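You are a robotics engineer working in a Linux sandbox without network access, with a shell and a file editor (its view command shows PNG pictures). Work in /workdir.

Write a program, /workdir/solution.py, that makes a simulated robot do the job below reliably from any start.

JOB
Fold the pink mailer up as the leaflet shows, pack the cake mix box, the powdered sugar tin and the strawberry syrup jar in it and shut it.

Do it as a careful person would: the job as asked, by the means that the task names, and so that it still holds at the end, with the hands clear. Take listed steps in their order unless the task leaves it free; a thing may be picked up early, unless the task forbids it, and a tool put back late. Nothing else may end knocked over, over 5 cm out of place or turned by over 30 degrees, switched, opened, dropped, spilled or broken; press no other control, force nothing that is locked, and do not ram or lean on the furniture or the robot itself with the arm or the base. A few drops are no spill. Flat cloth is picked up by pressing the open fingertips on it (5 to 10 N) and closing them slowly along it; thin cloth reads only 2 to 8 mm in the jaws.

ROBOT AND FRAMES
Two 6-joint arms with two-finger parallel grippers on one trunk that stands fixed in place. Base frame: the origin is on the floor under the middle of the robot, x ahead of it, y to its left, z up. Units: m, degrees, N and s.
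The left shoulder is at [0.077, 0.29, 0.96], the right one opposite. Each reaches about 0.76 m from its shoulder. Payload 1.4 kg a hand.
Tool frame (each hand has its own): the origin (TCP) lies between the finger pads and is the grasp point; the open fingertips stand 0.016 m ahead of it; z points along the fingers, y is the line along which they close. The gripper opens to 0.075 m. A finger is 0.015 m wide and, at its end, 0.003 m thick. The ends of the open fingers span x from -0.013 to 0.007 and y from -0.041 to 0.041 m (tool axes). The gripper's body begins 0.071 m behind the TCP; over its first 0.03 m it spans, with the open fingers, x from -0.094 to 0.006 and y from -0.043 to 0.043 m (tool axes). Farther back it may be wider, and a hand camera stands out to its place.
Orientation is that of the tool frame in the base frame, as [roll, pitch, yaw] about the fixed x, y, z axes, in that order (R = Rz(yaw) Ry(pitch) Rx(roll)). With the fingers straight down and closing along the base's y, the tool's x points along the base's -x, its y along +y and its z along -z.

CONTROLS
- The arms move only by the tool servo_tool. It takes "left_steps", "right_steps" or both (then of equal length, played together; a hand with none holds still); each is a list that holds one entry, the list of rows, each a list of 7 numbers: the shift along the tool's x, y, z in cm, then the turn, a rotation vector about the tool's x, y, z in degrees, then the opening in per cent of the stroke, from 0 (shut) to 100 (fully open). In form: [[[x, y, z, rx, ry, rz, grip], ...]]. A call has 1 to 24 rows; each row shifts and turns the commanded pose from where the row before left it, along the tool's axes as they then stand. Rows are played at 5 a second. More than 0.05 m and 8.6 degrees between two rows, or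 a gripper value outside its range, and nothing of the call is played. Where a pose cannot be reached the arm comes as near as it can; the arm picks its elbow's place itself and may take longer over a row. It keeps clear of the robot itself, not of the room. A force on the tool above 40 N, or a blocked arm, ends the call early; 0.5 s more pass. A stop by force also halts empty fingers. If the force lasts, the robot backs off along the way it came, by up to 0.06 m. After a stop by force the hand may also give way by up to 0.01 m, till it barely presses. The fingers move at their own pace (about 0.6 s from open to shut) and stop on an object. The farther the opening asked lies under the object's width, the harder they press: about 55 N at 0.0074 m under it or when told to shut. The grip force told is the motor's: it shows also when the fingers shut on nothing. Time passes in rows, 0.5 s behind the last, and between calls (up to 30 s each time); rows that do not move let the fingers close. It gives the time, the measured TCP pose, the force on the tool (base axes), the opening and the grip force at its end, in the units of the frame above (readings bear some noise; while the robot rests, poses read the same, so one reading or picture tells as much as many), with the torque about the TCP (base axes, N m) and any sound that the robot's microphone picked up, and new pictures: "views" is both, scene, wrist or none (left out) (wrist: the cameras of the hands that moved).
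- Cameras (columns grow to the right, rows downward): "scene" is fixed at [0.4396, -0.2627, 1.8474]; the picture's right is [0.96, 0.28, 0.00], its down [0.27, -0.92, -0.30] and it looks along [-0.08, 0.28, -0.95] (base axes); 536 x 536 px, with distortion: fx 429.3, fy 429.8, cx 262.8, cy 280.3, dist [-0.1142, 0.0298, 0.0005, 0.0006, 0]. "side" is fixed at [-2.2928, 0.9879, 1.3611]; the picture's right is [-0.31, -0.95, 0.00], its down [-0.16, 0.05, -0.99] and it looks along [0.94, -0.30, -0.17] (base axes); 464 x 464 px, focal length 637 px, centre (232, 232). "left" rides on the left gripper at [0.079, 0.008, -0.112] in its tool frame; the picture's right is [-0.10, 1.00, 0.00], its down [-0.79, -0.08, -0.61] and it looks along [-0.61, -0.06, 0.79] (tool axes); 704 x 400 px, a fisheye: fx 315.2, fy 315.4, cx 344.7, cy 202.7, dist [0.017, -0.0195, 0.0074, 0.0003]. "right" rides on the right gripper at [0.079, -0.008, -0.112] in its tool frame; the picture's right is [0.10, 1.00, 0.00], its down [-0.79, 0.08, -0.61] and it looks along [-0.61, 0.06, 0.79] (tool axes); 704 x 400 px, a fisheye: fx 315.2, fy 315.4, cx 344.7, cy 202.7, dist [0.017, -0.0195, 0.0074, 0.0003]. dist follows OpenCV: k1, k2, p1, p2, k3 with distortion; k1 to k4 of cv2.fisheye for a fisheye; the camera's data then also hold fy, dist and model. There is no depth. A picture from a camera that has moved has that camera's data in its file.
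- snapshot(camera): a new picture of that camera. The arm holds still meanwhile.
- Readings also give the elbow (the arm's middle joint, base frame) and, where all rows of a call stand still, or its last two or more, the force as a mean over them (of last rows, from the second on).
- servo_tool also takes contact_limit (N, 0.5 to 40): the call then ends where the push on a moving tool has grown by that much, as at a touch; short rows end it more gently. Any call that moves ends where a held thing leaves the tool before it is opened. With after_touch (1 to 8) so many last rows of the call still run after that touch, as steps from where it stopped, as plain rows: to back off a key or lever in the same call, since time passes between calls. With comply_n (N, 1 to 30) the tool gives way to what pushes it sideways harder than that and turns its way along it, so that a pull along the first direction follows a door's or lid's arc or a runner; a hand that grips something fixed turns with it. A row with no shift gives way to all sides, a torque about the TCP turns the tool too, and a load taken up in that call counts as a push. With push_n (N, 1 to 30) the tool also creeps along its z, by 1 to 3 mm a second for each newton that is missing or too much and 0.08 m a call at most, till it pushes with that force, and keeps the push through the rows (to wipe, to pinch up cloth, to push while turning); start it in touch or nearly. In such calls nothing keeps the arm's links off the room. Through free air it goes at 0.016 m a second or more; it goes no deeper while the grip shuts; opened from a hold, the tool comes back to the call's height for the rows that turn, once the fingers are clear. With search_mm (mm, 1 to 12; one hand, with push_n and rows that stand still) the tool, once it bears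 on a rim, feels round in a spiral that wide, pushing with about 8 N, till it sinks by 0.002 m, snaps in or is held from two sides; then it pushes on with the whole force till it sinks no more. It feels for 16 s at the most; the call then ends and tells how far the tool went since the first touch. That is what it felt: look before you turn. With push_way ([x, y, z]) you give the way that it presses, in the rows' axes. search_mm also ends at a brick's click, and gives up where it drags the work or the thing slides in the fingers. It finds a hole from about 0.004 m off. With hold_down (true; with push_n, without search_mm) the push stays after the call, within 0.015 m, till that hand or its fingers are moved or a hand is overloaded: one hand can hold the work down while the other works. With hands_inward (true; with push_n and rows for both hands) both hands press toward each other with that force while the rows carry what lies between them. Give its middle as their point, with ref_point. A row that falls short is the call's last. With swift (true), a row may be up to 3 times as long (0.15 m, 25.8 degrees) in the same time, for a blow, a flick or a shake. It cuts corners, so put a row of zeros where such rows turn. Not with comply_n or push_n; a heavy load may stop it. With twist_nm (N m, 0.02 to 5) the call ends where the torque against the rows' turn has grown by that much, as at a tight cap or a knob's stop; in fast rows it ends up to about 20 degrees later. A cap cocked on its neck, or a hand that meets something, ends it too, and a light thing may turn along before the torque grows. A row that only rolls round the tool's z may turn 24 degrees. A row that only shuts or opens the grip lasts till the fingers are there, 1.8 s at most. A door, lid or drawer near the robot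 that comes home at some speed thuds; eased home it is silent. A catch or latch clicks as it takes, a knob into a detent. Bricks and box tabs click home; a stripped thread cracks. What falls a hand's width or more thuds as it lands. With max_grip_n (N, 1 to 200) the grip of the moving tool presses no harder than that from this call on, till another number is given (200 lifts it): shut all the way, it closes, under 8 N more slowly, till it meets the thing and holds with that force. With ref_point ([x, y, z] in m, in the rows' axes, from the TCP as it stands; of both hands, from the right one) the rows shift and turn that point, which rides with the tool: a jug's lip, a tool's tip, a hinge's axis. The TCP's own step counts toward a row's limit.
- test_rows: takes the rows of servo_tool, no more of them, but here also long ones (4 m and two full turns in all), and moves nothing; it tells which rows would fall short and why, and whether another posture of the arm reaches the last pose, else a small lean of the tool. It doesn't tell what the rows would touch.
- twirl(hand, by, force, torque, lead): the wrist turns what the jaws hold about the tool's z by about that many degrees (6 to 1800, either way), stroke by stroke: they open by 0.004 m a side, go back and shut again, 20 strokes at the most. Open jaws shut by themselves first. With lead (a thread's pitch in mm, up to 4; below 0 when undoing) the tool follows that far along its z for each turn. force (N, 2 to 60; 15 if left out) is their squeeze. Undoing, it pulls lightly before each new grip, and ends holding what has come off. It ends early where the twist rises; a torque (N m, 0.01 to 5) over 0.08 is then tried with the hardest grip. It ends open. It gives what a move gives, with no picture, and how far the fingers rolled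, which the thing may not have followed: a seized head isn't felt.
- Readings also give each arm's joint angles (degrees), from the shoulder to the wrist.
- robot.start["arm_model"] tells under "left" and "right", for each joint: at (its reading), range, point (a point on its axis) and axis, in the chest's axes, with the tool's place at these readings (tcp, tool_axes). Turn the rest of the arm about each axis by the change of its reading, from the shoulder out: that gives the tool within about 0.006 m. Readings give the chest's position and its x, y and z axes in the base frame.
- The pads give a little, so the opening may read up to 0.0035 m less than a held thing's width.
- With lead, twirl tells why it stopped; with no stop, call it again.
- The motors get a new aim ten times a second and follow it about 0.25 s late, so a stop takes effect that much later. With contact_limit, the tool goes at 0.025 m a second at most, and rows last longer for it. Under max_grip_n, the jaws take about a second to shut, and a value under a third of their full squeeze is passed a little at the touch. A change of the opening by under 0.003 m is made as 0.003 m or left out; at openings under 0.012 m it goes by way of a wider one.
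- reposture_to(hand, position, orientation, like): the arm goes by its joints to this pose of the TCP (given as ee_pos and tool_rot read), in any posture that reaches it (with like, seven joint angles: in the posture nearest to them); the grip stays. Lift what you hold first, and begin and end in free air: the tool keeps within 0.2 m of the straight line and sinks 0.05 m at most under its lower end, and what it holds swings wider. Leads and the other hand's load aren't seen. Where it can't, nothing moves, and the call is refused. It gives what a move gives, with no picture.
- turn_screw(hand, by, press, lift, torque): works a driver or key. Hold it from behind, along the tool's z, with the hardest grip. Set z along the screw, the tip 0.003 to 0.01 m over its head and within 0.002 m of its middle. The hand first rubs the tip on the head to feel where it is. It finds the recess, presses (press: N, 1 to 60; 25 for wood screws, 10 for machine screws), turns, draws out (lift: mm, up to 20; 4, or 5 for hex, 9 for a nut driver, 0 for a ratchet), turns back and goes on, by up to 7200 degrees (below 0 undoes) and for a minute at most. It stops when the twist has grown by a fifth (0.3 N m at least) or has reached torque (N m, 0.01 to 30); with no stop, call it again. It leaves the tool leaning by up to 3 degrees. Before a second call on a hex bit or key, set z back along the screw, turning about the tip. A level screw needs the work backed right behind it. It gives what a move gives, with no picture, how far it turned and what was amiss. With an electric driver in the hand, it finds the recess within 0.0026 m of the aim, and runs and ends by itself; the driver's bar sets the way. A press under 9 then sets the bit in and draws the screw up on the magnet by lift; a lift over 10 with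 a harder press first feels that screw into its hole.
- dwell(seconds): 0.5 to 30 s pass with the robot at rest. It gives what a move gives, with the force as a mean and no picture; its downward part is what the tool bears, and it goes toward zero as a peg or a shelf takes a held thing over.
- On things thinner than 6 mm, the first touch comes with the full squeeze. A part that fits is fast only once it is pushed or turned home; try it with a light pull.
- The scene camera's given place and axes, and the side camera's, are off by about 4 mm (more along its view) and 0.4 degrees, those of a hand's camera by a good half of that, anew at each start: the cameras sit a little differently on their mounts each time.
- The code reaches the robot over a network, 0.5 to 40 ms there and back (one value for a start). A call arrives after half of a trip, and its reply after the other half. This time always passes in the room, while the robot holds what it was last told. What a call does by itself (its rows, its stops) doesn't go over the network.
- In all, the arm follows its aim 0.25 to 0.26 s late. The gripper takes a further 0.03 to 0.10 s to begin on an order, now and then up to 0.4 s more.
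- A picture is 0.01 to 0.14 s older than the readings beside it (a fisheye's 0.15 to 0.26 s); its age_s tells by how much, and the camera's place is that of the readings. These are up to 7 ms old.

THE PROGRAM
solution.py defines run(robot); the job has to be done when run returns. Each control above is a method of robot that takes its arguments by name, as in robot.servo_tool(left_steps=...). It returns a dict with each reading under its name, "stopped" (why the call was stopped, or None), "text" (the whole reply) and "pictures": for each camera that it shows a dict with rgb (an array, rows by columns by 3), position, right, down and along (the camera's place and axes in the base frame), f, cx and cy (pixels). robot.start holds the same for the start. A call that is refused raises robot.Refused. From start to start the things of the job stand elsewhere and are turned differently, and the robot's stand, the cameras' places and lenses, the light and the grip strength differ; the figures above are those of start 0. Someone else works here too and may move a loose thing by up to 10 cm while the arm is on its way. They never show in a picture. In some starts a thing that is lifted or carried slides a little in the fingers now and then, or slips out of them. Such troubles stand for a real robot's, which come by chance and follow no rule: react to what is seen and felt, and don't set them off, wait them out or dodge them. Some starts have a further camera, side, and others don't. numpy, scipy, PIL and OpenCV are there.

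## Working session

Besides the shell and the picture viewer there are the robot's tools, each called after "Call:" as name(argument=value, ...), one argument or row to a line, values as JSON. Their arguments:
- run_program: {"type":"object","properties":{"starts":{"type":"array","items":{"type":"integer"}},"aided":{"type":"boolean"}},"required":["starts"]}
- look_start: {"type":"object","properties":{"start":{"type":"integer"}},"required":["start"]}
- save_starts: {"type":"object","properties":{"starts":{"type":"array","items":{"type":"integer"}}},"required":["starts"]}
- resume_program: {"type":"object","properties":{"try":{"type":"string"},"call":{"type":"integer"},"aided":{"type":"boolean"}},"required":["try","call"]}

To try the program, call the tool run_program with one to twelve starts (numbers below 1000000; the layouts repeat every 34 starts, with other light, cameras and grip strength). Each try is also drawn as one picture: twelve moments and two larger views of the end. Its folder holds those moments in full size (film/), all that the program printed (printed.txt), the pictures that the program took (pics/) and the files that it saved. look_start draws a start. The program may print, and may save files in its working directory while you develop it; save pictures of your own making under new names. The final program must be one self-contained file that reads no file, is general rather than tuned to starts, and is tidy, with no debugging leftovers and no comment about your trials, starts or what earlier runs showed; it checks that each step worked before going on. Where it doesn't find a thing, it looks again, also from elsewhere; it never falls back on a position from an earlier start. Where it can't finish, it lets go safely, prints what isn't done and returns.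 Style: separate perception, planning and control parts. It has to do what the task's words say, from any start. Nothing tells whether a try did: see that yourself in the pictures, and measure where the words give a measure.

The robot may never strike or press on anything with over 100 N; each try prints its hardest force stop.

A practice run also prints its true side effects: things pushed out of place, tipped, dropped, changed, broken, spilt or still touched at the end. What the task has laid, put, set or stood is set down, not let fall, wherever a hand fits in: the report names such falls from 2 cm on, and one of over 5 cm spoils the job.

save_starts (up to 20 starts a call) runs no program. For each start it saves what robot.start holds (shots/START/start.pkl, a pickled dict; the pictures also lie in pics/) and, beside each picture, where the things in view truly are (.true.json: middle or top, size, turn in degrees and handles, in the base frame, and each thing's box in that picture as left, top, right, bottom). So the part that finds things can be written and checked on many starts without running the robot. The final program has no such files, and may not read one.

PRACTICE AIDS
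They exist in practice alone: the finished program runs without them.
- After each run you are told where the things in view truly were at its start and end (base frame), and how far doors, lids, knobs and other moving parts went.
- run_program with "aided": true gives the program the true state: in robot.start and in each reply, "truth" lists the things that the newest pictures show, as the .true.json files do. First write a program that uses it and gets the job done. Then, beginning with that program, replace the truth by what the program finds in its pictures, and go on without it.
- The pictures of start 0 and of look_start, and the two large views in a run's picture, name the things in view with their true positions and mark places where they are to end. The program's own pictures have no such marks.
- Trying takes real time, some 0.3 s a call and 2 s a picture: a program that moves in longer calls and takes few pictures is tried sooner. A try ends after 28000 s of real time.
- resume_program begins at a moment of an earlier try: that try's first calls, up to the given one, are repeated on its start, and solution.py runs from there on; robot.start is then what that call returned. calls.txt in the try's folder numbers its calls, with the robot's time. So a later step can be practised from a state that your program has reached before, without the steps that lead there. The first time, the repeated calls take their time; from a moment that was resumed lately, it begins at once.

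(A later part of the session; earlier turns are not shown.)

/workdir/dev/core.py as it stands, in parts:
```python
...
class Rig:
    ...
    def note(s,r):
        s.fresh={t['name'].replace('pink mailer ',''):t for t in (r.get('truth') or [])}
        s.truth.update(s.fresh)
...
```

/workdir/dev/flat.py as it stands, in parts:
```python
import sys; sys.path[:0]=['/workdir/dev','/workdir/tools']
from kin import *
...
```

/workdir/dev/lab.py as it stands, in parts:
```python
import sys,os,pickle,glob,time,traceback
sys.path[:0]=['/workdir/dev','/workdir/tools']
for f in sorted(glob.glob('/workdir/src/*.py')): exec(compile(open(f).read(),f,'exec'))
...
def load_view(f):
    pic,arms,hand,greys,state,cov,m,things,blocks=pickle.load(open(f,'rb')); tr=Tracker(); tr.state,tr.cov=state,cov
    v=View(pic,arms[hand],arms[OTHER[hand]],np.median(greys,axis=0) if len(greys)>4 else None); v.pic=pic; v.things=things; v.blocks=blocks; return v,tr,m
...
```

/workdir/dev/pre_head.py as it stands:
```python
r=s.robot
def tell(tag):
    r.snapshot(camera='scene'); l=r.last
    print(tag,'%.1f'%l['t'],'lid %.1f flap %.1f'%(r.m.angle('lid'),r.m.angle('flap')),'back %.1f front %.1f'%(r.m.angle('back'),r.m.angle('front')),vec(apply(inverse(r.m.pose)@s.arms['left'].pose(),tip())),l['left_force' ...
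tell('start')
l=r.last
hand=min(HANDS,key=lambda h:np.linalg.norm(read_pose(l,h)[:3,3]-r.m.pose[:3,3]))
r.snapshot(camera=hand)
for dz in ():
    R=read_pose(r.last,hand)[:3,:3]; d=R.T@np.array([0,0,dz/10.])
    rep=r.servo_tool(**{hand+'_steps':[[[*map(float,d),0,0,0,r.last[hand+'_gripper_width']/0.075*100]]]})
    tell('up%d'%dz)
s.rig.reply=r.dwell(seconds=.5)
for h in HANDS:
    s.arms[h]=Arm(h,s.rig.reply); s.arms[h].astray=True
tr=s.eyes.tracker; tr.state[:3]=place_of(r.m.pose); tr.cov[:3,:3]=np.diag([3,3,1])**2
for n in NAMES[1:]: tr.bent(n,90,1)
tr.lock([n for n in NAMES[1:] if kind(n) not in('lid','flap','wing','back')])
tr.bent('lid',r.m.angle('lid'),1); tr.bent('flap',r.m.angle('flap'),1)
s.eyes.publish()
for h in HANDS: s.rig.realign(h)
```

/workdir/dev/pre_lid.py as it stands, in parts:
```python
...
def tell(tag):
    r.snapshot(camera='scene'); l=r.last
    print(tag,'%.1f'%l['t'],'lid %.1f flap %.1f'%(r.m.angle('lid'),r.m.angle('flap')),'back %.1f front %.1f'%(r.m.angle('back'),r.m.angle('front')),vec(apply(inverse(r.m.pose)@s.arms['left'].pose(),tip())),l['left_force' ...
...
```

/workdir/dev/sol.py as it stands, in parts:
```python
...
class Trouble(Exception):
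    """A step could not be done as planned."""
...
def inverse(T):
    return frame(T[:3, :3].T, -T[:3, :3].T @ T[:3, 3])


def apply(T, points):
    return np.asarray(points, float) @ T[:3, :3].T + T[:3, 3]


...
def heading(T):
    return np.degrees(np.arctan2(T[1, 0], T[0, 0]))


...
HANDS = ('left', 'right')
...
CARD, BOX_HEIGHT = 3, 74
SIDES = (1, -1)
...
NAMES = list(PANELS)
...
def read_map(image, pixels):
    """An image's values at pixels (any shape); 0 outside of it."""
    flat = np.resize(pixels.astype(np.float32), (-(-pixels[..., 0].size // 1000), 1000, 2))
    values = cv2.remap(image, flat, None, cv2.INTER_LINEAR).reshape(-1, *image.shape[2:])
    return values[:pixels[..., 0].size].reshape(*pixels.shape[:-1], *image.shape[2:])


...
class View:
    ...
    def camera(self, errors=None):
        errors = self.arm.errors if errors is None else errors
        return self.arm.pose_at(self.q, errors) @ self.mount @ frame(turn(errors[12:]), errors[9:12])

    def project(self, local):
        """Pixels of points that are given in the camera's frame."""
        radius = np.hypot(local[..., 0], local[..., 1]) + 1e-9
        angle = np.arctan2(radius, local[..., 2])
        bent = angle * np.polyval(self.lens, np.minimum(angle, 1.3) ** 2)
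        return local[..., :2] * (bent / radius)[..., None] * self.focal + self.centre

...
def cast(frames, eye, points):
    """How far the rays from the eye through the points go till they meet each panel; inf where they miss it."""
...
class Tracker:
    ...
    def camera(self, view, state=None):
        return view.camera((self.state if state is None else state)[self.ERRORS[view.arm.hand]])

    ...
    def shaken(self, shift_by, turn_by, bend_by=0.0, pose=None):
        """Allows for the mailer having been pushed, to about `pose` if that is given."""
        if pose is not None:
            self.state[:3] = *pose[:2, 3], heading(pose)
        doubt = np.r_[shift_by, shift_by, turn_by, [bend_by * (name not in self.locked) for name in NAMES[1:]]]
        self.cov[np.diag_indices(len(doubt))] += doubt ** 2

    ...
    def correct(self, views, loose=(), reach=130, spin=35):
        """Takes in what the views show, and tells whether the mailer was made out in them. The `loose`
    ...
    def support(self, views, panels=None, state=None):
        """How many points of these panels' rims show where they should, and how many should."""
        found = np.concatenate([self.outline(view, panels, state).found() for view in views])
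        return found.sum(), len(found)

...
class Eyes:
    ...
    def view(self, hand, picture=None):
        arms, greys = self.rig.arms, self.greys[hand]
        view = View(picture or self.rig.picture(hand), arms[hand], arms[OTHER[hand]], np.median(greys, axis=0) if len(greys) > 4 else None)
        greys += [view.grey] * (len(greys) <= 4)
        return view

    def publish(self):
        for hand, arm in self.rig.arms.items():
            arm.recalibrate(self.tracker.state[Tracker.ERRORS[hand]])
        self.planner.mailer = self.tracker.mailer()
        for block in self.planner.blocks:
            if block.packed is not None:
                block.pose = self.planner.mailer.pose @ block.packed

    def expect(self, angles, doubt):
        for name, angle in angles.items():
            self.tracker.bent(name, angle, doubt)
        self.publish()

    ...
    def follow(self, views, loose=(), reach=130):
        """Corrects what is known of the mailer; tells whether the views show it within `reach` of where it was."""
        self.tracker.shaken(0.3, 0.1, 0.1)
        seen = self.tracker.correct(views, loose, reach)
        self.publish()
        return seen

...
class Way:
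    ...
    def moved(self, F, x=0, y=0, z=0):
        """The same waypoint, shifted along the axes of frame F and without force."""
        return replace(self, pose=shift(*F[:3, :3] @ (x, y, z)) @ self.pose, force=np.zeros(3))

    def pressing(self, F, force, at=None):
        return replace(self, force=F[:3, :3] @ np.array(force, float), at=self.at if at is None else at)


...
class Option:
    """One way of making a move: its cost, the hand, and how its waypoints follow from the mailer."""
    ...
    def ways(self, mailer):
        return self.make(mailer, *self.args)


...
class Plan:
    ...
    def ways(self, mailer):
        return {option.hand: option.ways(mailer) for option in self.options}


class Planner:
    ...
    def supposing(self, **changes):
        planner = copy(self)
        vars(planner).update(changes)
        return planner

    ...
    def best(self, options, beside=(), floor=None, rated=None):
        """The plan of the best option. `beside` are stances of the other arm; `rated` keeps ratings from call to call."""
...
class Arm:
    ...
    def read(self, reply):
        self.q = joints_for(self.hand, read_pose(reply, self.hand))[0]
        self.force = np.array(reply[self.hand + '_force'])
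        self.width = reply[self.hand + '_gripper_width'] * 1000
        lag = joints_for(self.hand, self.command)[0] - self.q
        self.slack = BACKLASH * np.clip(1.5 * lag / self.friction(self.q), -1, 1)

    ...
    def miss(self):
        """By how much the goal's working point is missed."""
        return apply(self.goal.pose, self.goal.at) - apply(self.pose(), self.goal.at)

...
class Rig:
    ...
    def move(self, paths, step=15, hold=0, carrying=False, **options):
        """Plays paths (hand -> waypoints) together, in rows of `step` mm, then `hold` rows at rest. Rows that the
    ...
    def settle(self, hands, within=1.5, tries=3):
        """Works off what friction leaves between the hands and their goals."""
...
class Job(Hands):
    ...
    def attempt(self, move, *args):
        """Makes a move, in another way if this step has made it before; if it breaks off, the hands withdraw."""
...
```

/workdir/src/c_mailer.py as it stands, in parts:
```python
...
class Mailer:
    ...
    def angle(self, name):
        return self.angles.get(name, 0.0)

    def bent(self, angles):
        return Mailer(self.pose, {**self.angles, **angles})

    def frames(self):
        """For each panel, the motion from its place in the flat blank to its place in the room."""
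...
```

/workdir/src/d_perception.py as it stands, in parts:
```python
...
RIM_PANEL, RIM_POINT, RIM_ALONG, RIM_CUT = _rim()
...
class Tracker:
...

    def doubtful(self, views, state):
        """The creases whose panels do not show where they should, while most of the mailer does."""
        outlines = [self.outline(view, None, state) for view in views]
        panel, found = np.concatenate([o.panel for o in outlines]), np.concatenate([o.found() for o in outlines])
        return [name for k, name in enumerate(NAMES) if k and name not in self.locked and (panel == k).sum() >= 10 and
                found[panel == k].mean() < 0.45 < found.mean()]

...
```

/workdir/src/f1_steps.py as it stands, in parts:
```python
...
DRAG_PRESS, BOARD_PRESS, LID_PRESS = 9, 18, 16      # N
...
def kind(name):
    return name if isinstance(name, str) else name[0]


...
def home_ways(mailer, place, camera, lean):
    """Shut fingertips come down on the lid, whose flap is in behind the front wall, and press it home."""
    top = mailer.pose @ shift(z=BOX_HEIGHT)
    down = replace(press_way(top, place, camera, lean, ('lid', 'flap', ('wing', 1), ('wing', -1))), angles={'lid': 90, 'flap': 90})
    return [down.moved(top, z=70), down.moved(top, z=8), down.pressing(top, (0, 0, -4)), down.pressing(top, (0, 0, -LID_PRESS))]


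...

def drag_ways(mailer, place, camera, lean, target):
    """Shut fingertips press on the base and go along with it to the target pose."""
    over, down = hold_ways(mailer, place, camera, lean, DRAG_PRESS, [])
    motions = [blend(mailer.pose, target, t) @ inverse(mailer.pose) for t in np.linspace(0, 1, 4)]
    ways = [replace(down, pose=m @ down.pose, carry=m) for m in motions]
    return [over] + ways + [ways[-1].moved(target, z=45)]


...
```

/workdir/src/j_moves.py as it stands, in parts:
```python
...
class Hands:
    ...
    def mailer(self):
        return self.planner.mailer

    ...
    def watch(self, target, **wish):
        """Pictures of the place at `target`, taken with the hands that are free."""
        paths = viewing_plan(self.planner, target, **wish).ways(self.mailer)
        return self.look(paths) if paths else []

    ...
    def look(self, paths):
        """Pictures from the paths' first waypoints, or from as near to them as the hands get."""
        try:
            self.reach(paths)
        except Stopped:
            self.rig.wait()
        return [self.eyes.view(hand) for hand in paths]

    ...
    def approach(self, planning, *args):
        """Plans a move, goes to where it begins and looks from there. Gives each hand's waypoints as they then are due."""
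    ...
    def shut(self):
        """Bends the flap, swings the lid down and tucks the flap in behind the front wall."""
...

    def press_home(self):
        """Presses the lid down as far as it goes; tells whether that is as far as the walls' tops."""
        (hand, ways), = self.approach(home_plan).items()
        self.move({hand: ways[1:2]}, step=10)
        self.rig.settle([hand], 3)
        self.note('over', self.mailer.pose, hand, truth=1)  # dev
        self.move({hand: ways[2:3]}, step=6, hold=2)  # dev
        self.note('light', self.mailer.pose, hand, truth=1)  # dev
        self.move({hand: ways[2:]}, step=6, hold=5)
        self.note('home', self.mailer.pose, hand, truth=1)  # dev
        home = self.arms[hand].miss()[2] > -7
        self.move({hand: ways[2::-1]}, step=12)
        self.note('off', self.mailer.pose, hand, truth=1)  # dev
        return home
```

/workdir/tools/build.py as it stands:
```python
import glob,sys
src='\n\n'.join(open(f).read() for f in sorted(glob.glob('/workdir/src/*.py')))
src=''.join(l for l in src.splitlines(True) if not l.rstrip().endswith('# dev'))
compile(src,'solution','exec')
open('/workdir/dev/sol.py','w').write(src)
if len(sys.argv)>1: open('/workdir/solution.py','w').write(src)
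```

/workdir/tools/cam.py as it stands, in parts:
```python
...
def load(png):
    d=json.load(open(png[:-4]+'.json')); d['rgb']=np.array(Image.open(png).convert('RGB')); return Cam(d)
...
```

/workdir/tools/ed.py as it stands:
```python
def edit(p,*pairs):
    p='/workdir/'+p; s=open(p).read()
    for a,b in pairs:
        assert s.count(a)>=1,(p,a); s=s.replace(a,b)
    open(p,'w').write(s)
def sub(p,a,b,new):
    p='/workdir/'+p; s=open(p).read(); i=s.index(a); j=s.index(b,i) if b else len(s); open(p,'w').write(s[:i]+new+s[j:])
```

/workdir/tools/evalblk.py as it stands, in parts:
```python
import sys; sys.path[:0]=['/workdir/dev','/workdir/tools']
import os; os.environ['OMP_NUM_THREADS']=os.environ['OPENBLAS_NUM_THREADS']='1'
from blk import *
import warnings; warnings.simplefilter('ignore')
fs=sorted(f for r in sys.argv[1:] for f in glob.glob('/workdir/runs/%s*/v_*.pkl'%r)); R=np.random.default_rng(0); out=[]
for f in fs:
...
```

Call:
resume_program(
  try="097_start301",
  call=894,
  aided=true,
)

```text
start 301: the program ran to its end; ended at 1032 s after 101 calls; force stops 0; side effects: none; picture: runs/100_start301/film.png
truly, at the start (base frame, m): pink mailer middle [0.373, -0.021, 0.741], turned -95.0 degrees; cake mix box middle [0.547, -0.507, 0.766], turned -116.0 degrees; pink mailer inside top [0.377, -0.021, 0.743], turned -95.0 degrees; powdered sugar tin middle [0.475, -0.45, 0.766], turned -131.0 degrees; strawberry syrup jar middle [0.388, -0.436, 0.773], turned -119.0 degrees; pink mailer front wall middle [0.271, -0.012, 0.741], turned to 0.0 degrees (shut 90.0, open 0.0); pink mailer right front ear middle [0.261, -0.147, 0.741], turned to -0.0 degrees (shut 90.0, open 0.0); pink mailer left front ear middle [0.283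, 0.122, 0.741], turned to -0.0 degrees (shut 90.0, open 0.0); pink mailer right outer wall middle [0.361, -0.166, 0.741], turned to 0.0 degrees (shut 90.0, open 0.0); pink mailer right wall top middle [0.358, -0.205, 0.741], turned to 0.0 degrees (shut 90.0, open 0.0); pink mailer left outer wall middle [0.385, 0.123, 0.741], turned to 0.0 degrees (shut 90.0, open 0.0); pink mailer back wall middle [0.476, -0.03, 0.741], turned to -0.0 degrees (shut 90.0, open 0.0); pink mailer right inner wall middle [0.355, -0.244, 0.741], turned to 0.0 degrees (shut 90.0, open 0.0); pink mailer left wall top middle [0.389, 0.163, 0.741], turned to 0.0 degrees (shut 90.0, open 0.0); pink mailer right back ear middle [0.463, -0.164, 0.741], turned to 0.0 degrees (shut 90.0, open 0.0); pink mailer left back ear middle [0.486, 0.105, 0.741], turned to 0.0 degrees (shut 90.0, open 0.0)
truly, at the end (base frame, m): pink mailer lid middle [0.385, 0.081, 0.812], turned to 91.1 degrees (shut 90.0, open 0.0); pink mailer front wall middle [0.318, 0.08, 0.778], turned to 89.4 degrees (shut 90.0, open 0.0); pink mailer tuck flap middle [0.321, 0.08, 0.777], turned to 88.6 degrees (shut 90.0, open 0.0); pink mailer right wall top middle [0.385, -0.024, 0.815], turned to 77.9 degrees (shut 90.0, open 0.0); pink mailer left wall top middle [0.385, 0.186, 0.814], turned to 93.6 degrees (shut 90.0, open 0.0); pink mailer right lid wing middle [0.386, -0.016, 0.785], turned to 89.8 degrees (shut 90.0, open 0.0); pink mailer right front ear middle [0.349, -0.025, 0.777], turned to 89.6 degrees (shut 90.0, open 0.0); pink mailer right inner wall middle [0.385, -0.021, 0.78], turned to 101.4 degrees (shut 90.0, open 0.0); pink mailer back wall middle [0.451, 0.081, 0.778], turned to 91.0 degrees (shut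 90.0, open 0.0); pink mailer left lid wing middle [0.386, 0.177, 0.785], turned to 90.7 degrees (shut 90.0, open 0.0); pink mailer right outer wall middle [0.385, -0.028, 0.778], turned to 89.7 degrees (shut 90.0, open 0.0); pink mailer left front ear middle [0.348, 0.186, 0.777], turned to 89.6 degrees (shut 90.0, open 0.0); pink mailer left inner wall middle [0.385, 0.182, 0.778], turned to 85.8 degrees (shut 90.0, open 0.0); pink mailer left outer wall middle [0.385, 0.189, 0.778], turned to 89.6 degrees (shut 90.0, open 0.0)
truly, parts that move: pink mailer front wall turns from 90 (shut) to 0 (open) degrees: 0 at the start, 0 to 89.4 on the way, 89.4 at the end; pink mailer right front ear turns from 90 (shut) to 0 (open) degrees: -0 at the start, -0 to 89.6 on the way, 89.6 at the end; pink mailer left front ear turns from 90 (shut) to 0 (open) degrees: -0 at the start, -0 to 89.6 on the way, 89.6 at the end; pink mailer right outer wall turns from 90 (shut) to 0 (open) degrees: 0 at the start, 0 to 89.7 on the way, 89.7 at the end; pink mailer right wall top turns from 90 (shut) to 0 (open) degrees: 0 at the start, 0 to 77.9 on the way, 77.9 at the end; pink mailer left outer wall turns from 90 (shut) to 0 (open) degrees: 0 at the start, 0 to 89.6 on the way, 89.6 at the end; pink mailer back wall turns from 90 (shut) to 0 (open) degrees: -0 at the start, -0 to 91 on the way, 91 at the end; pink mailer right inner wall turns from 90 (shut) to 0 (open) degrees: 0 at the start, 0 to 101.4 on the way, 101.4 at the end
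```

```bash
cd /workdir; cat runs/100_start301/log.txt | cut -c1-200
```

```text
start 927.2 lid 81.4 flap 97.1 back 90.9 front 89.4 (-4,-101,197) [0.3, 1.2, -1.8]
REALIGN left True (0,0)
REALIGN right True (0,0)
   001  d(0,0,0) r.baea+90 l.baea+90 | M(385,81,-90) fr=89 ba=91 li=81 fl=97 r.frea=90 r.ou=90 r.ri=78 r.in=101 r.wi=90 l.frea=90 l.ou=90 l.ri=94 l.in=86 l.wi=91
  homeL 1.00 (0,-38,82) cam-124 lean(0,0)
   003  r.baea+90 l.baea+90 | 
pressed 0 939.8 lid 91.2 flap 88.5 back 90.9 front 89.4 (0,-41,74) [-0.3, 1.0, 18.6]
  f12 940.9 lid 91.2 flap 88.5 back 90.9 front 89.4 (0,-41,75) [-0.2, 0.9, 15.4]
  f9 941.8 lid 91.1 flap 88.5 back 90.9 front 89.4 (0,-41,75) [0.7, 0.5, 13.5]
  f6 942.8 lid 91.1 flap 88.5 back 90.9 front 89.4 (0,-41,75) [-0.6, 0.0, 11.7]
  f4 943.7 lid 91.1 flap 88.5 back 90.9 front 89.4 (0,-40,75) [-0.4, 0.7, 9.5]
  f3 944.6 lid 91.1 flap 88.5 back 90.9 front 89.4 (0,-40,75) [-1.2, 1.1, 8.5]
  f2 945.5 lid 91.1 flap 88.5 back 90.9 front 89.4 (0,-40,76) [-0.9, 1.2, 6.9]
  f1 946.5 lid 91.1 flap 88.5 back 90.9 front 89.4 (0,-41,76) [1.2, -0.3, 6.8]
  f0 947.4 lid 91.1 flap 88.5 back 90.9 front 89.4 (0,-41,76) [0.8, -1.5, 7.0]
  z1 948.3 lid 91.1 flap 88.5 back 90.9 front 89.4 (-1,-41,76) [1.0, 0.8, 4.0]
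  z2 949.3 lid 91.1 flap 88.5 back 90.9 front 89.4 (-1,-41,76) [1.1, -0.3, 1.4]
  z3 950.2 lid 91.1 flap 88.5 back 90.9 front 89.4 (-1,-41,76) [-0.2, 0.1, -0.6]
  z4 951.1 lid 90.8 flap 88.9 back 90.9 front 89.4 (-1,-41,77) [0.0, -0.4, -1.2]
  z5 952.1 lid 90.7 flap 88.9 back 90.9 front 89.4 (0,-40,78) [0.8, 0.1, -1.2]
  z6 953.1 lid 90.7 flap 88.9 back 90.9 front 89.4 (0,-40,79) [0.1, 0.0, -1.7]
  z8 954.0 lid 90.7 flap 88.9 back 90.9 front 89.4 (0,-40,80) [-0.8, -0.2, -1.4]
  z10 955.0 lid 90.7 flap 88.9 back 90.9 front 89.4 (0,-41,83) [-0.1, -0.1, -1.4]
  z14 955.9 lid 90.7 flap 88.9 back 90.9 front 89.4 (0,-40,87) [0.1, 0.2, -0.7]
slow 956.8 lid 90.7 flap 88.9 back 90.9 front 89.4 (2,-38,109) [0.7, 0.6, -0.1]
pressed 0 960.0 lid 91.1 flap 88.5 back 90.9 front 89.4 (2,-40,74) [0.4, -0.2, 18.2]
quick 962.3 lid 91.0 flap 88.7 back 90.9 front 89.4 (2,-37,119) [0.1, -0.1, -0.4]
pressed 0 965.9 lid 91.1 flap 88.6 back 91.0 front 89.4 (1,-40,74) [0.7, 0.8, 18.4]
quick 968.2 lid 91.1 flap 88.6 back 91.0 front 89.4 (2,-38,118) [0.3, 0.7, -0.1]
pressed 15 987.2 lid 91.1 flap 88.6 back 91.0 front 89.4 (2,-40,74) [0.1, 1.3, 18.6]
quick 989.6 lid 91.1 flap 88.6 back 91.0 front 89.4 (3,-37,118) [-0.2, 0.1, -1.1]
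pressed 0 993.1 lid 91.1 flap 88.6 back 91.0 front 89.4 (2,-40,74) [0.2, 0.6, 19.1]
quick 995.5 lid 91.1 flap 88.6 back 91.0 front 89.4 (2,-37,118) [0.6, 0.2, -1.2]
pressed 30 1029.5 lid 91.1 flap 88.6 back 91.0 front 89.4 (1,-41,74) [-0.6, 1.3, 19.3]
quick 1031.8 lid 91.1 flap 88.6 back 91.0 front 89.4 (3,-37,118) [0.2, 0.1, -1.3]
END t=1032 M(385,80,-89.9) fl=89 li=91 fr=89 l.ri=94 l.wi=91 l.frea=90 r.ri=78 l.in=86 l.ou=90 r.in=101 r.ou=90 ba=91 r.frea=90 r.wi=90
```

```bash
cd /workdir; cat > /tmp/t_lid.py <<'E'
import os; os.environ['OMP_NUM_THREADS']=os.environ['OPENBLAS_NUM_THREADS']='1'
import sys; sys.path.insert(0,'/workdir/dev')
from lab import *
from multiprocessing import Pool
jobs=[]
for d in sorted(glob.glob('runs/096_start*')):
    L=open(d+'/log.txt').read(); tail=L[L.rindex('  tuck'):]
    fs=sorted(glob.glob(d+'/v_*.pkl'))
    # first pair of views after the last tuck
    for i,f in enumerate(fs):
        m=pickle.load(open(f,'rb'))[6]
        if m and m.angle('lid')>85: jobs.append(fs[i:i+2]); break
for d,ks in (('098',(0,2,4,9,11,13)),('099',(0,2,4,6,9,11,13))):
    fs=sorted(glob.glob('runs/%s_start301/v_*.pkl'%d))
    jobs+=[fs[k:k+2] for k in ks]
def one(fs):
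    L=[load_view(f) for f in fs]; views=[l[0] for l in L]; tr0,m=L[0][1],L[0][2]
    tr0.locked={n for n in NAMES[1:] if kind(n) not in('lid','flap','wing','back')}
    o=[]
    for lid in (91,86,81,75,68):
        tr=deepcopy(tr0); tr.shaken(3,1); tr.bent('lid',lid,.5); tr.bent('flap',179-lid,.5)
        for k in SIDES: tr.bent(('wing',k),90,1)
        tr.locked|={'lid','flap',('wing',1),('wing',-1)}
        ok=tr.correct(views); f,d=tr.support(views); fl,dl=tr.support(views,LID_PANELS)
        o.append('%d:%4.0f(%d/%d)'%(lid,f-.55*d,fl,dl))
    return '%s true %.0f  '%(fs[0][5:-4],m.angle('lid'))+' '.join(o)
with Pool(8) as p:
    for r in p.imap(one,jobs): print(r)
E
nproc; time python3 /tmp/t_lid.py
```

```text
2
096_start247/v_117l true 91  91: 208(62/62) 86: 181(73/78) 81: 174(79/93) 75: 175(73/98) 68: 167(79/117)
096_start263/v_130l true 91  91: 194(62/62) 86: 168(70/73) 81: 165(89/97) 75: 166(83/105) 68: 151(75/109)
096_start272/v_132l true 91  91: 207(62/62) 86: 181(74/78) 81: 175(81/93) 75: 173(75/101) 68: 165(78/116)
096_start277/v_126l true 91  91: 191(58/58) 86: 170(77/79) 81: 164(92/96) 75: 167(82/105) 68: 144(73/107)
096_start282/v_109l true 91  91: 193(58/58) 86: 169(71/73) 81: 164(86/95) 75: 169(76/101) 68: 156(74/103)
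096_start283/v_100l true 91  91: 207(59/59) 86: 183(95/100) 81: 176(94/101) 75: 180(82/108) 68: 166(75/108)
096_start284/v_117l true 91  91: 199(60/61) 86: 171(70/74) 81: 164(83/94) 75: 166(74/97) 68: 157(74/104)
096_start287/v_142l true 91  91: 204(62/62) 86: 175(75/80) 81: 173(84/95) 75: 172(73/98) 68: 160(75/111)
096_start288/v_100l true 91  91: 197(58/58) 86: 173(65/68) 81: 170(80/87) 75: 174(71/89) 68: 160(75/106)
096_start290/v_100l true 91  91: 192(58/58) 86: 168(74/77) 81: 162(87/96) 75: 169(78/98) 68: 153(74/103)
096_start292/v_136l true 91  91: 193(58/58) 86: 173(77/79) 81: 167(95/98) 75: 169(88/108) 68: 147(74/109)
096_start293/v_111l true 91  91: 210(58/58) 86: 186(64/67) 81: 182(85/92) 75: 186(78/94) 68: 171(75/104)
098_start301/v_001l true 91  91: 203(59/59) 86: 183(87/91) 81: 170(90/98) 75: 163(71/90) 68: 162(75/106)
098_start301/v_003l true 91  91: 180(62/62) 86: 175(117/118) 81: 189(149/150) 75: 155(132/160) 68: 117(91/163)
098_start301/v_005l true 91  91: 226(49/49) 86: 206(79/81) 81: 202(97/103) 75: 189(81/122) 68: 167(71/129)
098_start301/v_010l true 91  91: 201(58/58) 86: 183(81/84) 81: 174(91/96) 75: 158(77/101) 68: 155(75/108)
098_start301/v_012l true 91  91: 195(62/62) 86: 183(92/92) 81: 184(117/117) 75: 160(117/140) 68: 139(93/156)
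098_start301/v_014l true 91  91: 231(49/49) 86: 212(83/86) 81: 206(95/100) 75: 190(78/122) 68: 170(72/131)
099_start301/v_001l true 81  91: 181(60/60) 86: 186(91/97) 81: 176(96/101) 75: 167(78/91) 68: 154(80/107)
099_start301/v_003l true 81  91: 171(62/62) 86: 163(122/126) 81: 172(148/154) 75: 166(147/154) 68: 108(92/161)
099_start301/v_005l true 81  91: 222(48/48) 86: 204(52/66) 81: 214(100/107) 75: 188(81/120) 68: 160(66/123)
099_start301/v_007l true 81  91: 192(59/59) 86: 177(77/80) 81: 168(90/96) 75: 170(79/97) 68: 146(73/106)
099_start301/v_010l true 88  91: 204(58/58) 86: 184(91/95) 81: 174(91/96) 75: 159(75/98) 68: 162(74/104)
099_start301/v_012l true 88  91: 196(62/62) 86: 185(100/100) 81: 183(116/117) 75: 158(114/140) 68: 144(96/156)
099_start301/v_014l true 88  91: 231(49/49) 86: 212(87/89) 81: 205(98/102) 75: 189(79/123) 68: 168(71/130)
real	0m24.396s
user	0m39.927s
sys	0m4.967s
```

```bash
cd /workdir; sed -n 1,190p src/d_perception.py
```

```text
# ---------------------------------------------------------------------------------------------
# Perception: pictures
# ---------------------------------------------------------------------------------------------

def ramp(value, low, high):
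    return np.clip((value - low) / (high - low), 0, 1)


def unit(vectors):
    return vectors / (np.linalg.norm(vectors, axis=-1, keepdims=True) + 1e-9)


def read_map(image, pixels):
    """An image's values at pixels (any shape); 0 outside of it."""
    flat = np.resize(pixels.astype(np.float32), (-(-pixels[..., 0].size // 1000), 1000, 2))
    values = cv2.remap(image, flat, None, cv2.INTER_LINEAR).reshape(-1, *image.shape[2:])
    return values[:pixels[..., 0].size].reshape(*pixels.shape[:-1], *image.shape[2:])


def find_grey(tints, start=None):
    """The tint (log of red and of blue over green) of the grey table and walls."""
    if start is None:
        magenta = tints @ (1, 0.8)
        start = np.median(tints[magenta < np.percentile(magenta, 40)], axis=0)
    for _ in range(3):
        near = np.linalg.norm(tints - start, axis=1) < 0.06
        if near.mean() > 0.03:
            start = np.median(tints[near], axis=0)
    return start


# Against the table's grey: the hue, how widely it varies, and the range of the saturation.
COLOURS = {'white': (0, 1e3, -1, .06), 'blue': (218, 16, .13, .5), 'cream': (66, 16, .15, .28), 'wood': (64, 5.5, .4, .7),
           'gold': (74.5, 4, .55, 1.1), 'red': (7, 13, .48, 3)}


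class View:
    """A picture from a hand's camera, with the arm's readings and the maps that are made from it."""

    def __init__(self, picture, arm, other, grey=None):
        self.arm, self.q, self.width = arm, arm.q - arm.slack, arm.width
        u, _, vt = np.linalg.svd(np.array([picture[axis] for axis in ('right', 'down', 'along')]).T)
        self.mount = inverse(forward(arm.hand, arm.q)) @ frame(u @ vt, 1000 * np.array(picture['position']))
        self.focal, self.centre = np.array([picture['f'], picture['fy']]), np.array([picture['cx'], picture['cy']])
        self.lens = np.r_[np.array(picture['dist'])[::-1], 1]
        rgb = cv2.GaussianBlur(picture['rgb'].astype(np.float32), (0, 0), 0.8) + 2
        self.free = self._unhidden(rgb.shape[:2], other)
        shown = (rgb[self.free > 0] if self.free.mean() > 0.02 else rgb.reshape(-1, 3))[::7]
        level = np.percentile(shown.max(-1), 80)
        bright = shown[shown[:, 1] >= 0.4 * np.percentile(shown[:, 1], 80)]
        self.grey = find_grey(np.log(bright[:, ::2] / bright[:, 1:2]), grey)
        self.rgb = rgb / (level * np.exp([self.grey[0], 0, self.grey[1]])).astype(np.float32)
        red, green, blue = self.rgb.transpose(2, 0, 1)
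        magenta = np.maximum(red - green + 0.8 * (blue - green), 0)
        self.pink = ramp(magenta / (red + 0.15), 0.07, 0.19) * ramp(blue / green, 0.92, 1.0) * ramp(red / green, 3.2, 2.4)
        self.contrast = magenta / np.maximum(cv2.dilate(magenta, np.ones((9, 9))), 0.08)

    def _unhidden(self, shape, other):
        """1 where the picture shows the room, 0 where the lens ends or the robot is in the way."""
        free = np.zeros(shape, np.float32)
        cv2.circle(free, (shape[1] // 2, shape[0] // 2), shape[1] // 2 - 12, 1, -1)
        for arm in (self.arm, other):
            for part in np.split(hand_points(arm.width), [len(FINGER), 2 * len(FINGER)]) + [arm.load]:
                self._blank(free, apply(arm.pose(), part))
        body = balls(links(other.hand, other.q + other.offsets), other.width) + other.base_error
        local = apply(inverse(self.camera()), np.vstack([body, PLATE[:, :3]]))
        for centre, far, radius in zip(self.project(local), np.linalg.norm(local, axis=1), np.r_[RADII, PLATE[:, 3]]):
            cv2.circle(free, tuple(centre.astype(int).tolist()), int(self.focal[0] * (radius + 6) / far), 0, -1)
        return free

    def _blank(self, free, points):
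        local = apply(inverse(self.camera()), points)
        if (local[:, 2] > 0).any():
            hull = cv2.convexHull(self.project(local[local[:, 2] > 0]).astype(np.int32))
            cv2.fillConvexPoly(free, hull, 0)
            cv2.polylines(free, [hull], True, 0, 24)

    def without(self, mailer):
        """The same view, with the mailer blanked out."""
        view = copy(self)
        view.free = self.free.copy()
        for k, F in enumerate(mailer.frames().values()):
            view._blank(view.free, apply(F, RIM_POINT[RIM_PANEL == k]))
        return view

    def camera(self, errors=None):
        errors = self.arm.errors if errors is None else errors
        return self.arm.pose_at(self.q, errors) @ self.mount @ frame(turn(errors[12:]), errors[9:12])

    def project(self, local):
        """Pixels of points that are given in the camera's frame."""
        radius = np.hypot(local[..., 0], local[..., 1]) + 1e-9
        angle = np.arctan2(radius, local[..., 2])
        bent = angle * np.polyval(self.lens, np.minimum(angle, 1.3) ** 2)
        return local[..., :2] * (bent / radius)[..., None] * self.focal + self.centre

    def pixels(self, points):
        return self.project(apply(inverse(self.camera()), points))

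    def colour(self, name):
        """How well each pixel fits a colour."""
        if name == 'pink':
            return self.pink * self.free
        hue, spread, least, most = COLOURS[name]
        red, blue = np.log(self.rgb[..., ::2] / self.rgb[..., 1:2]).transpose(2, 0, 1)
        off, saturation = wrap(np.degrees(np.arctan2(-blue, red)) - hue), np.hypot(red, blue)
        return (np.exp(-0.5 * (off / spread) ** 2) * ramp(saturation, least - 0.4 * abs(least), least) *
                ramp(saturation, 1.2 * most + 0.04, most) * self.free)


# ---------------------------------------------------------------------------------------------
# Perception: the mailer and the arms' errors
# ---------------------------------------------------------------------------------------------

def _rim(spacing=6):
    """Points along the panels' outlines: panel, place, direction, and whether the card is cut there."""
    rows = []
    for k, (name, panel) in enumerate(PANELS.items()):
        joined = [np.float32(p.outline) for n, p in PANELS.items() if p.parent == name or n == panel.parent]
        corners = np.array(panel.outline, float)
        corners = corners if cv2.contourArea(np.float32(corners), True) > 0 else corners[::-1]
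        for a, b in zip(corners, np.roll(corners, -1, 0)):
            count, along = int(np.linalg.norm(b - a) / spacing - 0.4), unit(b - a)
            for point in np.linspace(a, b, count + 2)[1:-1]:
                beyond = tuple(point + (along[1], -along[0]))
                rows.append((k, *point, *along, all(cv2.pointPolygonTest(o, beyond, False) < 0 for o in joined)))
    rows = np.array(rows)
    return (rows[:, 0].astype(int), np.c_[rows[:, 1:3], np.full(len(rows), CARD / 2)],
            np.c_[rows[:, 3:5], np.zeros(len(rows))], rows[:, 5] > 0)


RIM_PANEL, RIM_POINT, RIM_ALONG, RIM_CUT = _rim()
SLABS = np.array([np.vstack([np.insert(lines, 2, 0, axis=1), (0, 0, -1, 0), (0, 0, 1, -CARD)]) for lines in EDGES])


def rim_points(frames):
    return np.einsum('kij,kj->ki', frames[RIM_PANEL, :3, :3], RIM_POINT) + frames[RIM_PANEL, :3, 3]


def cast(frames, eye, points):
    """How far the rays from the eye through the points go till they meet each panel; inf where they miss it."""
    normals = SLABS[..., :3] @ frames[:, :3, :3].transpose(0, 2, 1)
    height = np.einsum('kpi,ki->kp', normals, eye - frames[:, :3, 3]) + SLABS[..., 3]
    slope = normals @ unit(points - eye).T + 1e-12
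    far = -height[..., None] / slope
    enter, leave = np.where(slope < 0, far, 0).max(1), np.where(slope > 0, far, np.inf).min(1)
    return np.where(enter < leave, enter, np.inf)


class Outline:
    """The points of the mailer's rim where a view should show pink end: at a step to some other colour,
    or at the thin grey band of a cut edge in front of more pink."""

    def __init__(self, view, mailer, camera, panels=None):
        frames, eye = np.array(list(mailer.frames().values())), camera[:3, 3]
        points = rim_points(frames)
        seen = read_map(view.free, view.project(apply(inverse(camera), points))) > 0.99
        index = np.flatnonzero(seen & (True if panels is None else np.isin(RIM_PANEL, panels)))
        points, panel, R = points[index], RIM_PANEL[index], frames[RIM_PANEL[index], :3, :3]
        along, up, ray = np.einsum('kij,kj->ki', R, RIM_ALONG[index]), R[:, :, 2], unit(points - eye)
        out, across, far = np.cross(along, up), np.cross(along, ray), np.linalg.norm(points - eye, axis=1)
        steep = np.linalg.norm(across, axis=1) > 0.3
        across = unit(across) * np.sign((across * out).sum(1))[:, None]
        pixel, half = far / view.focal[0], np.abs((up * across).sum(1)) * CARD / 2
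        aside = across * (half + 3.5 * pixel)[:, None]
        middle, inside, beyond = np.split(cast(frames, eye, np.vstack([points, points - aside, points + aside])), 3, axis=1)
        middle[panel, np.arange(len(panel))] = np.inf
        backed, cut = np.isfinite(beyond.min(0)), RIM_CUT[index] & ((out * ray).sum(1) < 0)
        usable = (steep & (middle.min(0) > far - 5) & np.isfinite(inside.min(0)) & (far > 50) &
                  (~backed | (cut & (half > 0.8 * pixel) & (beyond.min(0) > far - 5))))
        band = backed & (half < 3 * pixel)
        points = points + across * (half * np.where(band, 0, np.where(cut, -1, 1)))[:, None]
        self.view, self.panel, self.band = view, panel[usable], band[usable]
        self.pixel, self.half = pixel[usable], (half / pixel)[usable]
        self.local = np.einsum('kji,kj->ki', R, points - frames[panel, :3, 3])[usable]
        self.at = self.pixels(mailer, camera)
        tangent = unit(view.project(apply(inverse(camera), (points + along)[usable])) - self.at)[:, ::-1] * (1, -1)
        outward = view.project(apply(inverse(camera), (points + across)[usable])) - self.at
        self.normal = tangent * np.sign((tangent * outward).sum(1))[:, None]

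    def pixels(self, mailer, camera):
        frames = (inverse(camera) @ np.array(list(mailer.frames().values())))[self.panel]
        return self.view.project(np.einsum('kij,kj->ki', frames[:, :3, :3], self.local) + frames[:, :3, 3])

    def responses(self, reach):
        """For each point and each whole offset along its normal, how much the picture there looks as it should."""
        line = self.at[:, None] + self.normal[:, None] * np.arange(-reach, reach + 1)[:, None]

        def beside(image, offset):
            return read_map(image, line + (self.normal * np.reshape(offset, (-1, 1)))[:, None])
```

```bash
cd /workdir; cat > /tmp/t_lid2.py <<'E'
exec(open('/tmp/t_lid.py').read().split('def one')[0])
def one(fs):
    L=[load_view(f) for f in fs]; views=[l[0] for l in L]; tr,m=L[0][1],L[0][2]
    tr.locked={n for n in NAMES[1:] if kind(n) not in('back',)}
    tr.shaken(3,1); tr.bent('lid',91,.5); tr.bent('flap',88,.5)
    for k in SIDES: tr.bent(('wing',k),90,1)
    tr.correct(views); M=tr.mailer(); o=[]
    for v in views:
      cam=tr.camera(v); fr=np.array(list(M.frames().values())); s=''
      for lid in (86,83,80):
        F=M.bent({'lid':lid}).frames()['lid']
        P=apply(F,RIM_POINT[RIM_PANEL==NAMES.index('lid')])
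        out=np.isinf(cast(fr,cam[:3,3],P-(0,0,5)).min(0))
        px=v.project(apply(inverse(cam),P)); out&=read_map(v.free,px)>.99
        s+=' %d:%d/%d'%(lid,(read_map(v.pink,px)[out]>.5).sum(),out.sum())
      e=apply(inverse(M.pose),cam[:3,3]); o.append(vec(e)+s)
    return '%s true %.0f  '%(fs[0][5:-4],m.angle('lid'))+' | '.join(o)
with Pool(2) as p:
    for r in p.imap(one,jobs): print(r)
E
time python3 /tmp/t_lid2.py
```

```text
096_start247/v_117l true 91  (-151,-138,359) 86:0/0 83:0/0 80:0/0 | (222,-199,268) 86:0/0 83:0/0 80:0/3
096_start263/v_130l true 91  (-133,-140,351) 86:0/0 83:0/0 80:0/0 | (233,-178,268) 86:0/0 83:0/0 80:0/0
096_start272/v_132l true 91  (-150,-137,359) 86:0/0 83:0/0 80:0/0 | (224,-196,269) 86:0/0 83:0/0 80:0/2
096_start277/v_126l true 91  (-113,-155,358) 86:0/0 83:0/0 80:0/0 | (252,-156,264) 86:0/0 83:0/0 80:0/0
096_start282/v_109l true 91  (-129,-151,361) 86:0/0 83:0/0 80:0/0 | (235,-173,268) 86:0/0 83:0/0 80:0/0
096_start283/v_100l true 91  (-127,-148,356) 86:0/0 83:0/0 80:0/0 | (238,-184,274) 86:0/0 83:0/0 80:0/0
096_start284/v_117l true 91  (-134,-142,358) 86:0/0 83:0/0 80:0/0 | (239,-180,269) 86:0/0 83:0/0 80:0/2
096_start287/v_142l true 91  (-223,-195,266) 86:0/0 83:0/0 80:0/1 | (146,-140,360) 86:0/0 83:0/0 80:0/0
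096_start288/v_100l true 91  (-138,-150,359) 86:0/0 83:0/0 80:0/0 | (235,-188,268) 86:0/0 83:0/0 80:0/0
096_start290/v_100l true 91  (-130,-150,360) 86:0/0 83:0/0 80:0/0 | (236,-179,266) 86:0/0 83:0/0 80:0/1
096_start292/v_136l true 91  (-110,-163,356) 86:0/0 83:0/0 80:0/0 | (251,-162,267) 86:0/0 83:0/0 80:0/0
096_start293/v_111l true 91  (-121,-153,359) 86:0/0 83:0/0 80:0/0 | (236,-189,269) 86:0/0 83:0/0 80:0/0
098_start301/v_001l true 91  (-141,-151,363) 86:0/0 83:0/0 80:0/0 | (227,-195,262) 86:0/0 83:0/0 80:0/4
098_start301/v_003l true 91  (-198,-67,293) 86:0/0 83:0/0 80:0/1 | (241,-114,373) 86:0/0 83:0/0 80:0/1
098_start301/v_005l true 91  (-90,-193,280) 86:0/0 83:0/0 80:0/0 | (152,-201,242) 86:0/0 83:0/0 80:0/4
098_start301/v_010l true 91  (-136,-159,357) 86:0/0 83:0/0 80:0/0 | (237,-186,265) 86:0/0 83:0/0 80:0/0
098_start301/v_012l true 91  (-164,-126,298) 86:0/0 83:0/0 80:0/0 | (243,-118,375) 86:0/0 83:0/0 80:0/1
098_start301/v_014l true 91  (-94,-192,282) 86:0/0 83:0/0 80:0/0 | (150,-199,243) 86:0/0 83:0/0 80:0/4
099_start301/v_001l true 81  (-141,-154,360) 86:0/0 83:0/0 80:0/0 | (226,-197,261) 86:0/0 83:0/0 80:0/4
099_start301/v_003l true 81  (-197,-69,292) 86:0/0 83:0/0 80:0/1 | (239,-121,371) 86:0/0 83:0/0 80:0/1
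099_start301/v_005l true 81  (-88,-195,278) 86:0/0 83:0/0 80:0/0 | (149,-201,242) 86:0/0 83:0/0 80:1/6
099_start301/v_007l true 81  (-135,-159,354) 86:0/0 83:0/0 80:0/0 | (238,-187,267) 86:0/0 83:0/0 80:0/0
099_start301/v_010l true 88  (-135,-162,357) 86:0/0 83:0/0 80:0/0 | (237,-187,265) 86:0/0 83:0/0 80:0/0
099_start301/v_012l true 88  (-163,-127,295) 86:0/0 83:0/0 80:0/0 | (243,-118,374) 86:0/0 83:0/0 80:0/1
099_start301/v_014l true 88  (-91,-193,280) 86:0/0 83:0/0 80:0/0 | (150,-200,242) 86:0/0 83:0/0 80:0/5
real	0m6.602s
user	0m9.915s
sys	0m1.343s
```

```bash
cd /workdir; cat > /tmp/e2.py <<'E'
import sys; sys.path.insert(0,'/workdir/tools')
from ed import *
sub('src/j_moves.py',"    def press_home(self):",None,'''    def press_home(self):
        """Holds the lid down while its crease yields, and lets it come up slowly: only friction keeps it shut."""
        (hand, (over, near, down, pressed)), = self.approach(home_plan).items()
        M = self.mailer.pose
        self.move({hand: [near]}, step=10)
        self.rig.settle([hand], 3)
        for _ in range(2):
            self.move({hand: [down, pressed]}, step=6, hold=30)
            self.note('home', M, hand, truth=1)  # dev
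            if self.arms[hand].miss()[2] < -12:
                raise Trouble('the lid does not go down')
            self.move({hand: [down]}, hold=2)
            self.move({hand: [near]}, step=0.6)
            self.note('off', M, hand, truth=1)  # dev
        self.move({hand: [over]})
''')
edit('src/f1_steps.py',("[down.moved(top, z=70), down.moved(top, z=8), down.pressing(top, (0, 0, -4)), down.pressing(top, (0, 0, -LID_PRESS))]",
 "[down.moved(top, z=70), down.moved(top, z=10), down, down.pressing(top, (0, 0, -LID_PRESS))]"),
("def drag_ways(mailer, place,",'''def profile_plan(planner):
    """A low view along the box, in which a lid that is not quite down stands out over the far side."""
    target, yaw = apply(planner.mailer.pose, (0, -30, BOX_HEIGHT)), heading(planner.mailer.pose)
    return planner.best([Option(0.006 * skew + 0.025 * (45 - pitch) + 0.001 * abs(far - 280), hand, viewing_ways, target, yaw + 90 - side * (90 - skew), pitch, 0, far)
                         for (hand, side), skew, pitch, far in product(zip(HANDS, SIDES), (0, 15, 30, 45), (45, 38, 31), (280, 240, 330))])


def drag_ways(mailer, place,'''))
edit('src/d_perception.py',("    def doubtful(self, views, state):",'''    def proud(self, view, angle):
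        """Of the points at which a lid at this angle would stand out over the shut box: whether each is pink."""
        mailer, camera = self.mailer(), self.camera(view)
        points = apply(mailer.bent({'lid': angle}).frames()['lid'], RIM_POINT[RIM_PANEL == NAMES.index('lid')])
        clear = np.isinf(cast(np.array(list(mailer.frames().values())), camera[:3, 3], points - (0, 0, 4)).min(0))
        pixels = view.project(apply(inverse(camera), points[clear]))
        return read_map(view.pink, pixels)[read_map(view.free, pixels) > 0.99] > 0.5

    def doubtful(self, views, state):'''))
E
python3 /tmp/e2.py; python3 tools/build.py
cat dev/pre_head.py > dev/pre_lid.py; cat >> dev/pre_lid.py <<'E'
s.eyes.follow(s.watch(apply(s.mailer.pose,(0,0,70))))
def check(tag):
    tr=s.eyes.tracker
    for n,a in (('lid',91),('flap',88)): tr.bent(n,a,.3); tr.locked.add(n)
    s.eyes.publish()
    for keep in HANDS:
        plan=profile_plan(s.planner.supposing(keeper=keep)); print(plan.value,[(o.hand,o.args[1:]) for o in plan.options])
        if not plan.options: continue
        v=s.look(plan.ways(s.mailer)); s.eyes.follow(v)
        print(tag,v[0].tag,vec(apply(inverse(s.mailer.pose),s.eyes.tracker.camera(v[0])[:3,3])),[(a,int(p.sum()),len(p)) for a in (87,85,83,81,78) for p in [s.eyes.tracker.proud(v[0],a)]])
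    tell(tag)
check('ajar')
s.k=16; s.attempt(s.press_home)
check('shut')
raise SystemExit
E
```

```text
(no output)
```

Call:
resume_program(
  try="097_start301",
  call=894,
  aided=true,
)

```text
start 301: the program ran to its end; ended at 936 s after 12 calls; force stops 0; side effects: none; picture: runs/101_start301/film.png
truly, at the start (base frame, m): pink mailer middle [0.373, -0.021, 0.741], turned -95.0 degrees; cake mix box middle [0.547, -0.507, 0.766], turned -116.0 degrees; pink mailer inside top [0.377, -0.021, 0.743], turned -95.0 degrees; powdered sugar tin middle [0.475, -0.45, 0.766], turned -131.0 degrees; strawberry syrup jar middle [0.388, -0.436, 0.773], turned -119.0 degrees; pink mailer front wall middle [0.271, -0.012, 0.741], turned to 0.0 degrees (shut 90.0, open 0.0); pink mailer right front ear middle [0.261, -0.147, 0.741], turned to -0.0 degrees (shut 90.0, open 0.0); pink mailer left front ear middle [0.283, 0.122, 0.741], turned to -0.0 degrees (shut 90.0, open 0.0); pink mailer right outer wall middle [0.361, -0.166, 0.741], turned to 0.0 degrees (shut 90.0, open 0.0); pink mailer right wall top middle [0.358, -0.205, 0.741], turned to 0.0 degrees (shut 90.0, open 0.0); pink mailer left outer wall middle [0.385, 0.123, 0.741], turned to 0.0 degrees (shut 90.0, open 0.0); pink mailer back wall middle [0.476, -0.03, 0.741], turned to -0.0 degrees (shut 90.0, open 0.0); pink mailer right inner wall middle [0.355, -0.244, 0.741], turned to 0.0 degrees (shut 90.0, open 0.0); pink mailer left wall top middle [0.389, 0.163, 0.741], turned to 0.0 degrees (shut 90.0, open 0.0); pink mailer right back ear middle [0.463, -0.164, 0.741], turned to 0.0 degrees (shut 90.0, open 0.0); pink mailer left back ear middle [0.486, 0.105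, 0.741], turned to 0.0 degrees (shut 90.0, open 0.0)
truly, at the end (base frame, m): pink mailer middle [0.385, 0.081, 0.741], turned -90.0 degrees; pink mailer right wall top middle [0.385, -0.024, 0.815], turned to 77.9 degrees (shut 90.0, open 0.0); pink mailer right lid wing middle [0.382, -0.016, 0.796], turned to 89.8 degrees (shut 90.0, open 0.0); pink mailer right inner wall middle [0.385, -0.021, 0.78], turned to 101.4 degrees (shut 90.0, open 0.0); pink mailer right outer wall middle [0.385, -0.028, 0.778], turned to 89.7 degrees (shut 90.0, open 0.0); pink mailer lid middle [0.386, 0.081, 0.823], turned to 81.4 degrees (shut 90.0, open 0.0); pink mailer tuck flap middle [0.322, 0.081, 0.799], turned to 97.1 degrees (shut 90.0, open 0.0); pink mailer front wall middle [0.318, 0.081, 0.778], turned to 89.4 degrees (shut 90.0, open 0.0); pink mailer back wall middle [0.451, 0.081, 0.778], turned to 90.9 degrees (shut 90.0, open 0.0); pink mailer left wall top middle [0.385, 0.186, 0.814], turned to 93.7 degrees (shut 90.0, open 0.0); pink mailer left lid wing middle [0.381, 0.177, 0.796], turned to 90.7 degrees (shut 90.0, open 0.0); pink mailer left outer wall middle [0.385, 0.189, 0.778], turned to 89.6 degrees (shut 90.0, open 0.0)
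truly, parts that move: pink mailer front wall turns from 90 (shut) to 0 (open) degrees: 0 at the start, 0 to 89.4 on the way, 89.4 at the end; pink mailer right front ear turns from 90 (shut) to 0 (open) degrees: -0 at the start, -0 to 89.6 on the way, 89.6 at the end; pink mailer left front ear turns from 90 (shut) to 0 (open) degrees: -0 at the start, -0 to 89.6 on the way, 89.6 at the end; pink mailer right outer wall turns from 90 (shut) to 0 (open) degrees: 0 at the start, 0 to 89.7 on the way, 89.7 at the end; pink mailer right wall top turns from 90 (shut) to 0 (open) degrees: 0 at the start, 0 to 77.9 on the way, 77.9 at the end; pink mailer left outer wall turns from 90 (shut) to 0 (open) degrees: 0 at the start, 0 to 89.6 on the way, 89.6 at the end; pink mailer back wall turns from 90 (shut) to 0 (open) degrees: -0 at the start, -0 to 91 on the way, 90.9 at the end; pink mailer right inner wall turns from 90 (shut) to 0 (open) degrees: 0 at the start, 0 to 101.4 on the way, 101.4 at the end
```

```bash
cd /workdir; cat runs/101_start301/log.txt | cut -c1-200; ls runs/101_start301/pics | grep png
```

```text
start 927.2 lid 81.4 flap 97.1 back 90.9 front 89.4 (-4,-101,197) [0.3, 1.2, -1.8]
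REALIGN left True (0,0)
REALIGN right True (0,0)
   001  d(0,0,1) r.baea+90 l.baea+90 | M(385,81,-90) fr=89 ba=91 li=81 fl=97 r.frea=90 r.ou=90 r.ri=78 r.in=101 r.wi=90 l.frea=90 l.ou=90 l.ri=94 l.in=86 l.wi=91
1.0 [('right', (np.float64(90.5034204596795), 45, 0, 280))]
   003  c(-8,-2,3) d(-7,-2,3) li+9 fl-9 r.baea+90 l.baea+90 | 
Traceback (most recent call last):
  File "/workdir/dev/lab.py", line 80, in play
    try: s.made,s.shunned,s.k=[],[],s.first; exec(s.pre,globals(),{'s':s}); s.work(s.first)
                                             ~~~~^^^^^^^^^^^^^^^^^^^^^^^^^
  File "<string>", line 1, in <module>
  File "<string>", line 33, in <module>
  File "<string>", line 31, in check
  File "/workdir/src/d_perception.py", line 359, in proud
    return read_map(view.pink, pixels)[read_map(view.free, pixels) > 0.99] > 0.5
           ~~~~~~~~^^^^^^^^^^^^^^^^^^^
  File "/workdir/src/d_perception.py", line 16, in read_map
    values = cv2.remap(image, flat, None, cv2.INTER_LINEAR).reshape(-1, *image.shape[2:])
             ~~~~~~~~~^^^^^^^^^^^^^^^^^^^^^^^^^^^^^^^^^^^^^
cv2.error: OpenCV(4.12.0) /io/opencv/modules/imgproc/src/imgwarp.cpp:1703: error: (-215:Assertion failed) !_map1.empty() in function 'remap'


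END t=936 M(385,81,-90.0) fl=97 li=81 fr=89 l.ri=94 l.wi=91 l.frea=90 r.ri=78 l.in=86 l.ou=90 r.in=101 r.ou=90 ba=91 r.frea=90 r.wi=90
949_scene.png
950_left.png
956_left.png
957_right.png
960_right.png
```

```bash
cd /workdir; python3 - <<'E'
import sys; sys.path.insert(0,'/workdir/tools')
from ed import *
edit('src/d_perception.py',("(-(-pixels[..., 0].size // 1000), 1000, 2))","(pixels[..., 0].size // 1000 + 1, 1000, 2))"))
s=open('dev/pre_lid.py').read()
s=s.replace("v=s.look(plan.ways(s.mailer)); s.eyes.follow(v)","v=s.look(plan.ways(s.mailer))").replace("""    for n,a in (('lid',91),('flap',88)): tr.bent(n,a,.3); tr.locked.add(n)
    s.eyes.publish()
""","""    s.eyes.expect({'lid':91,'flap':88},.3)
""")
open('dev/pre_lid.py','w').write(s)
E
python3 -c "
import numpy as np; print(np.resize(np.zeros((0,2),np.float32),(1,1000,2)).shape)"; python3 tools/build.py
```

```text
(1, 1000, 2)
```

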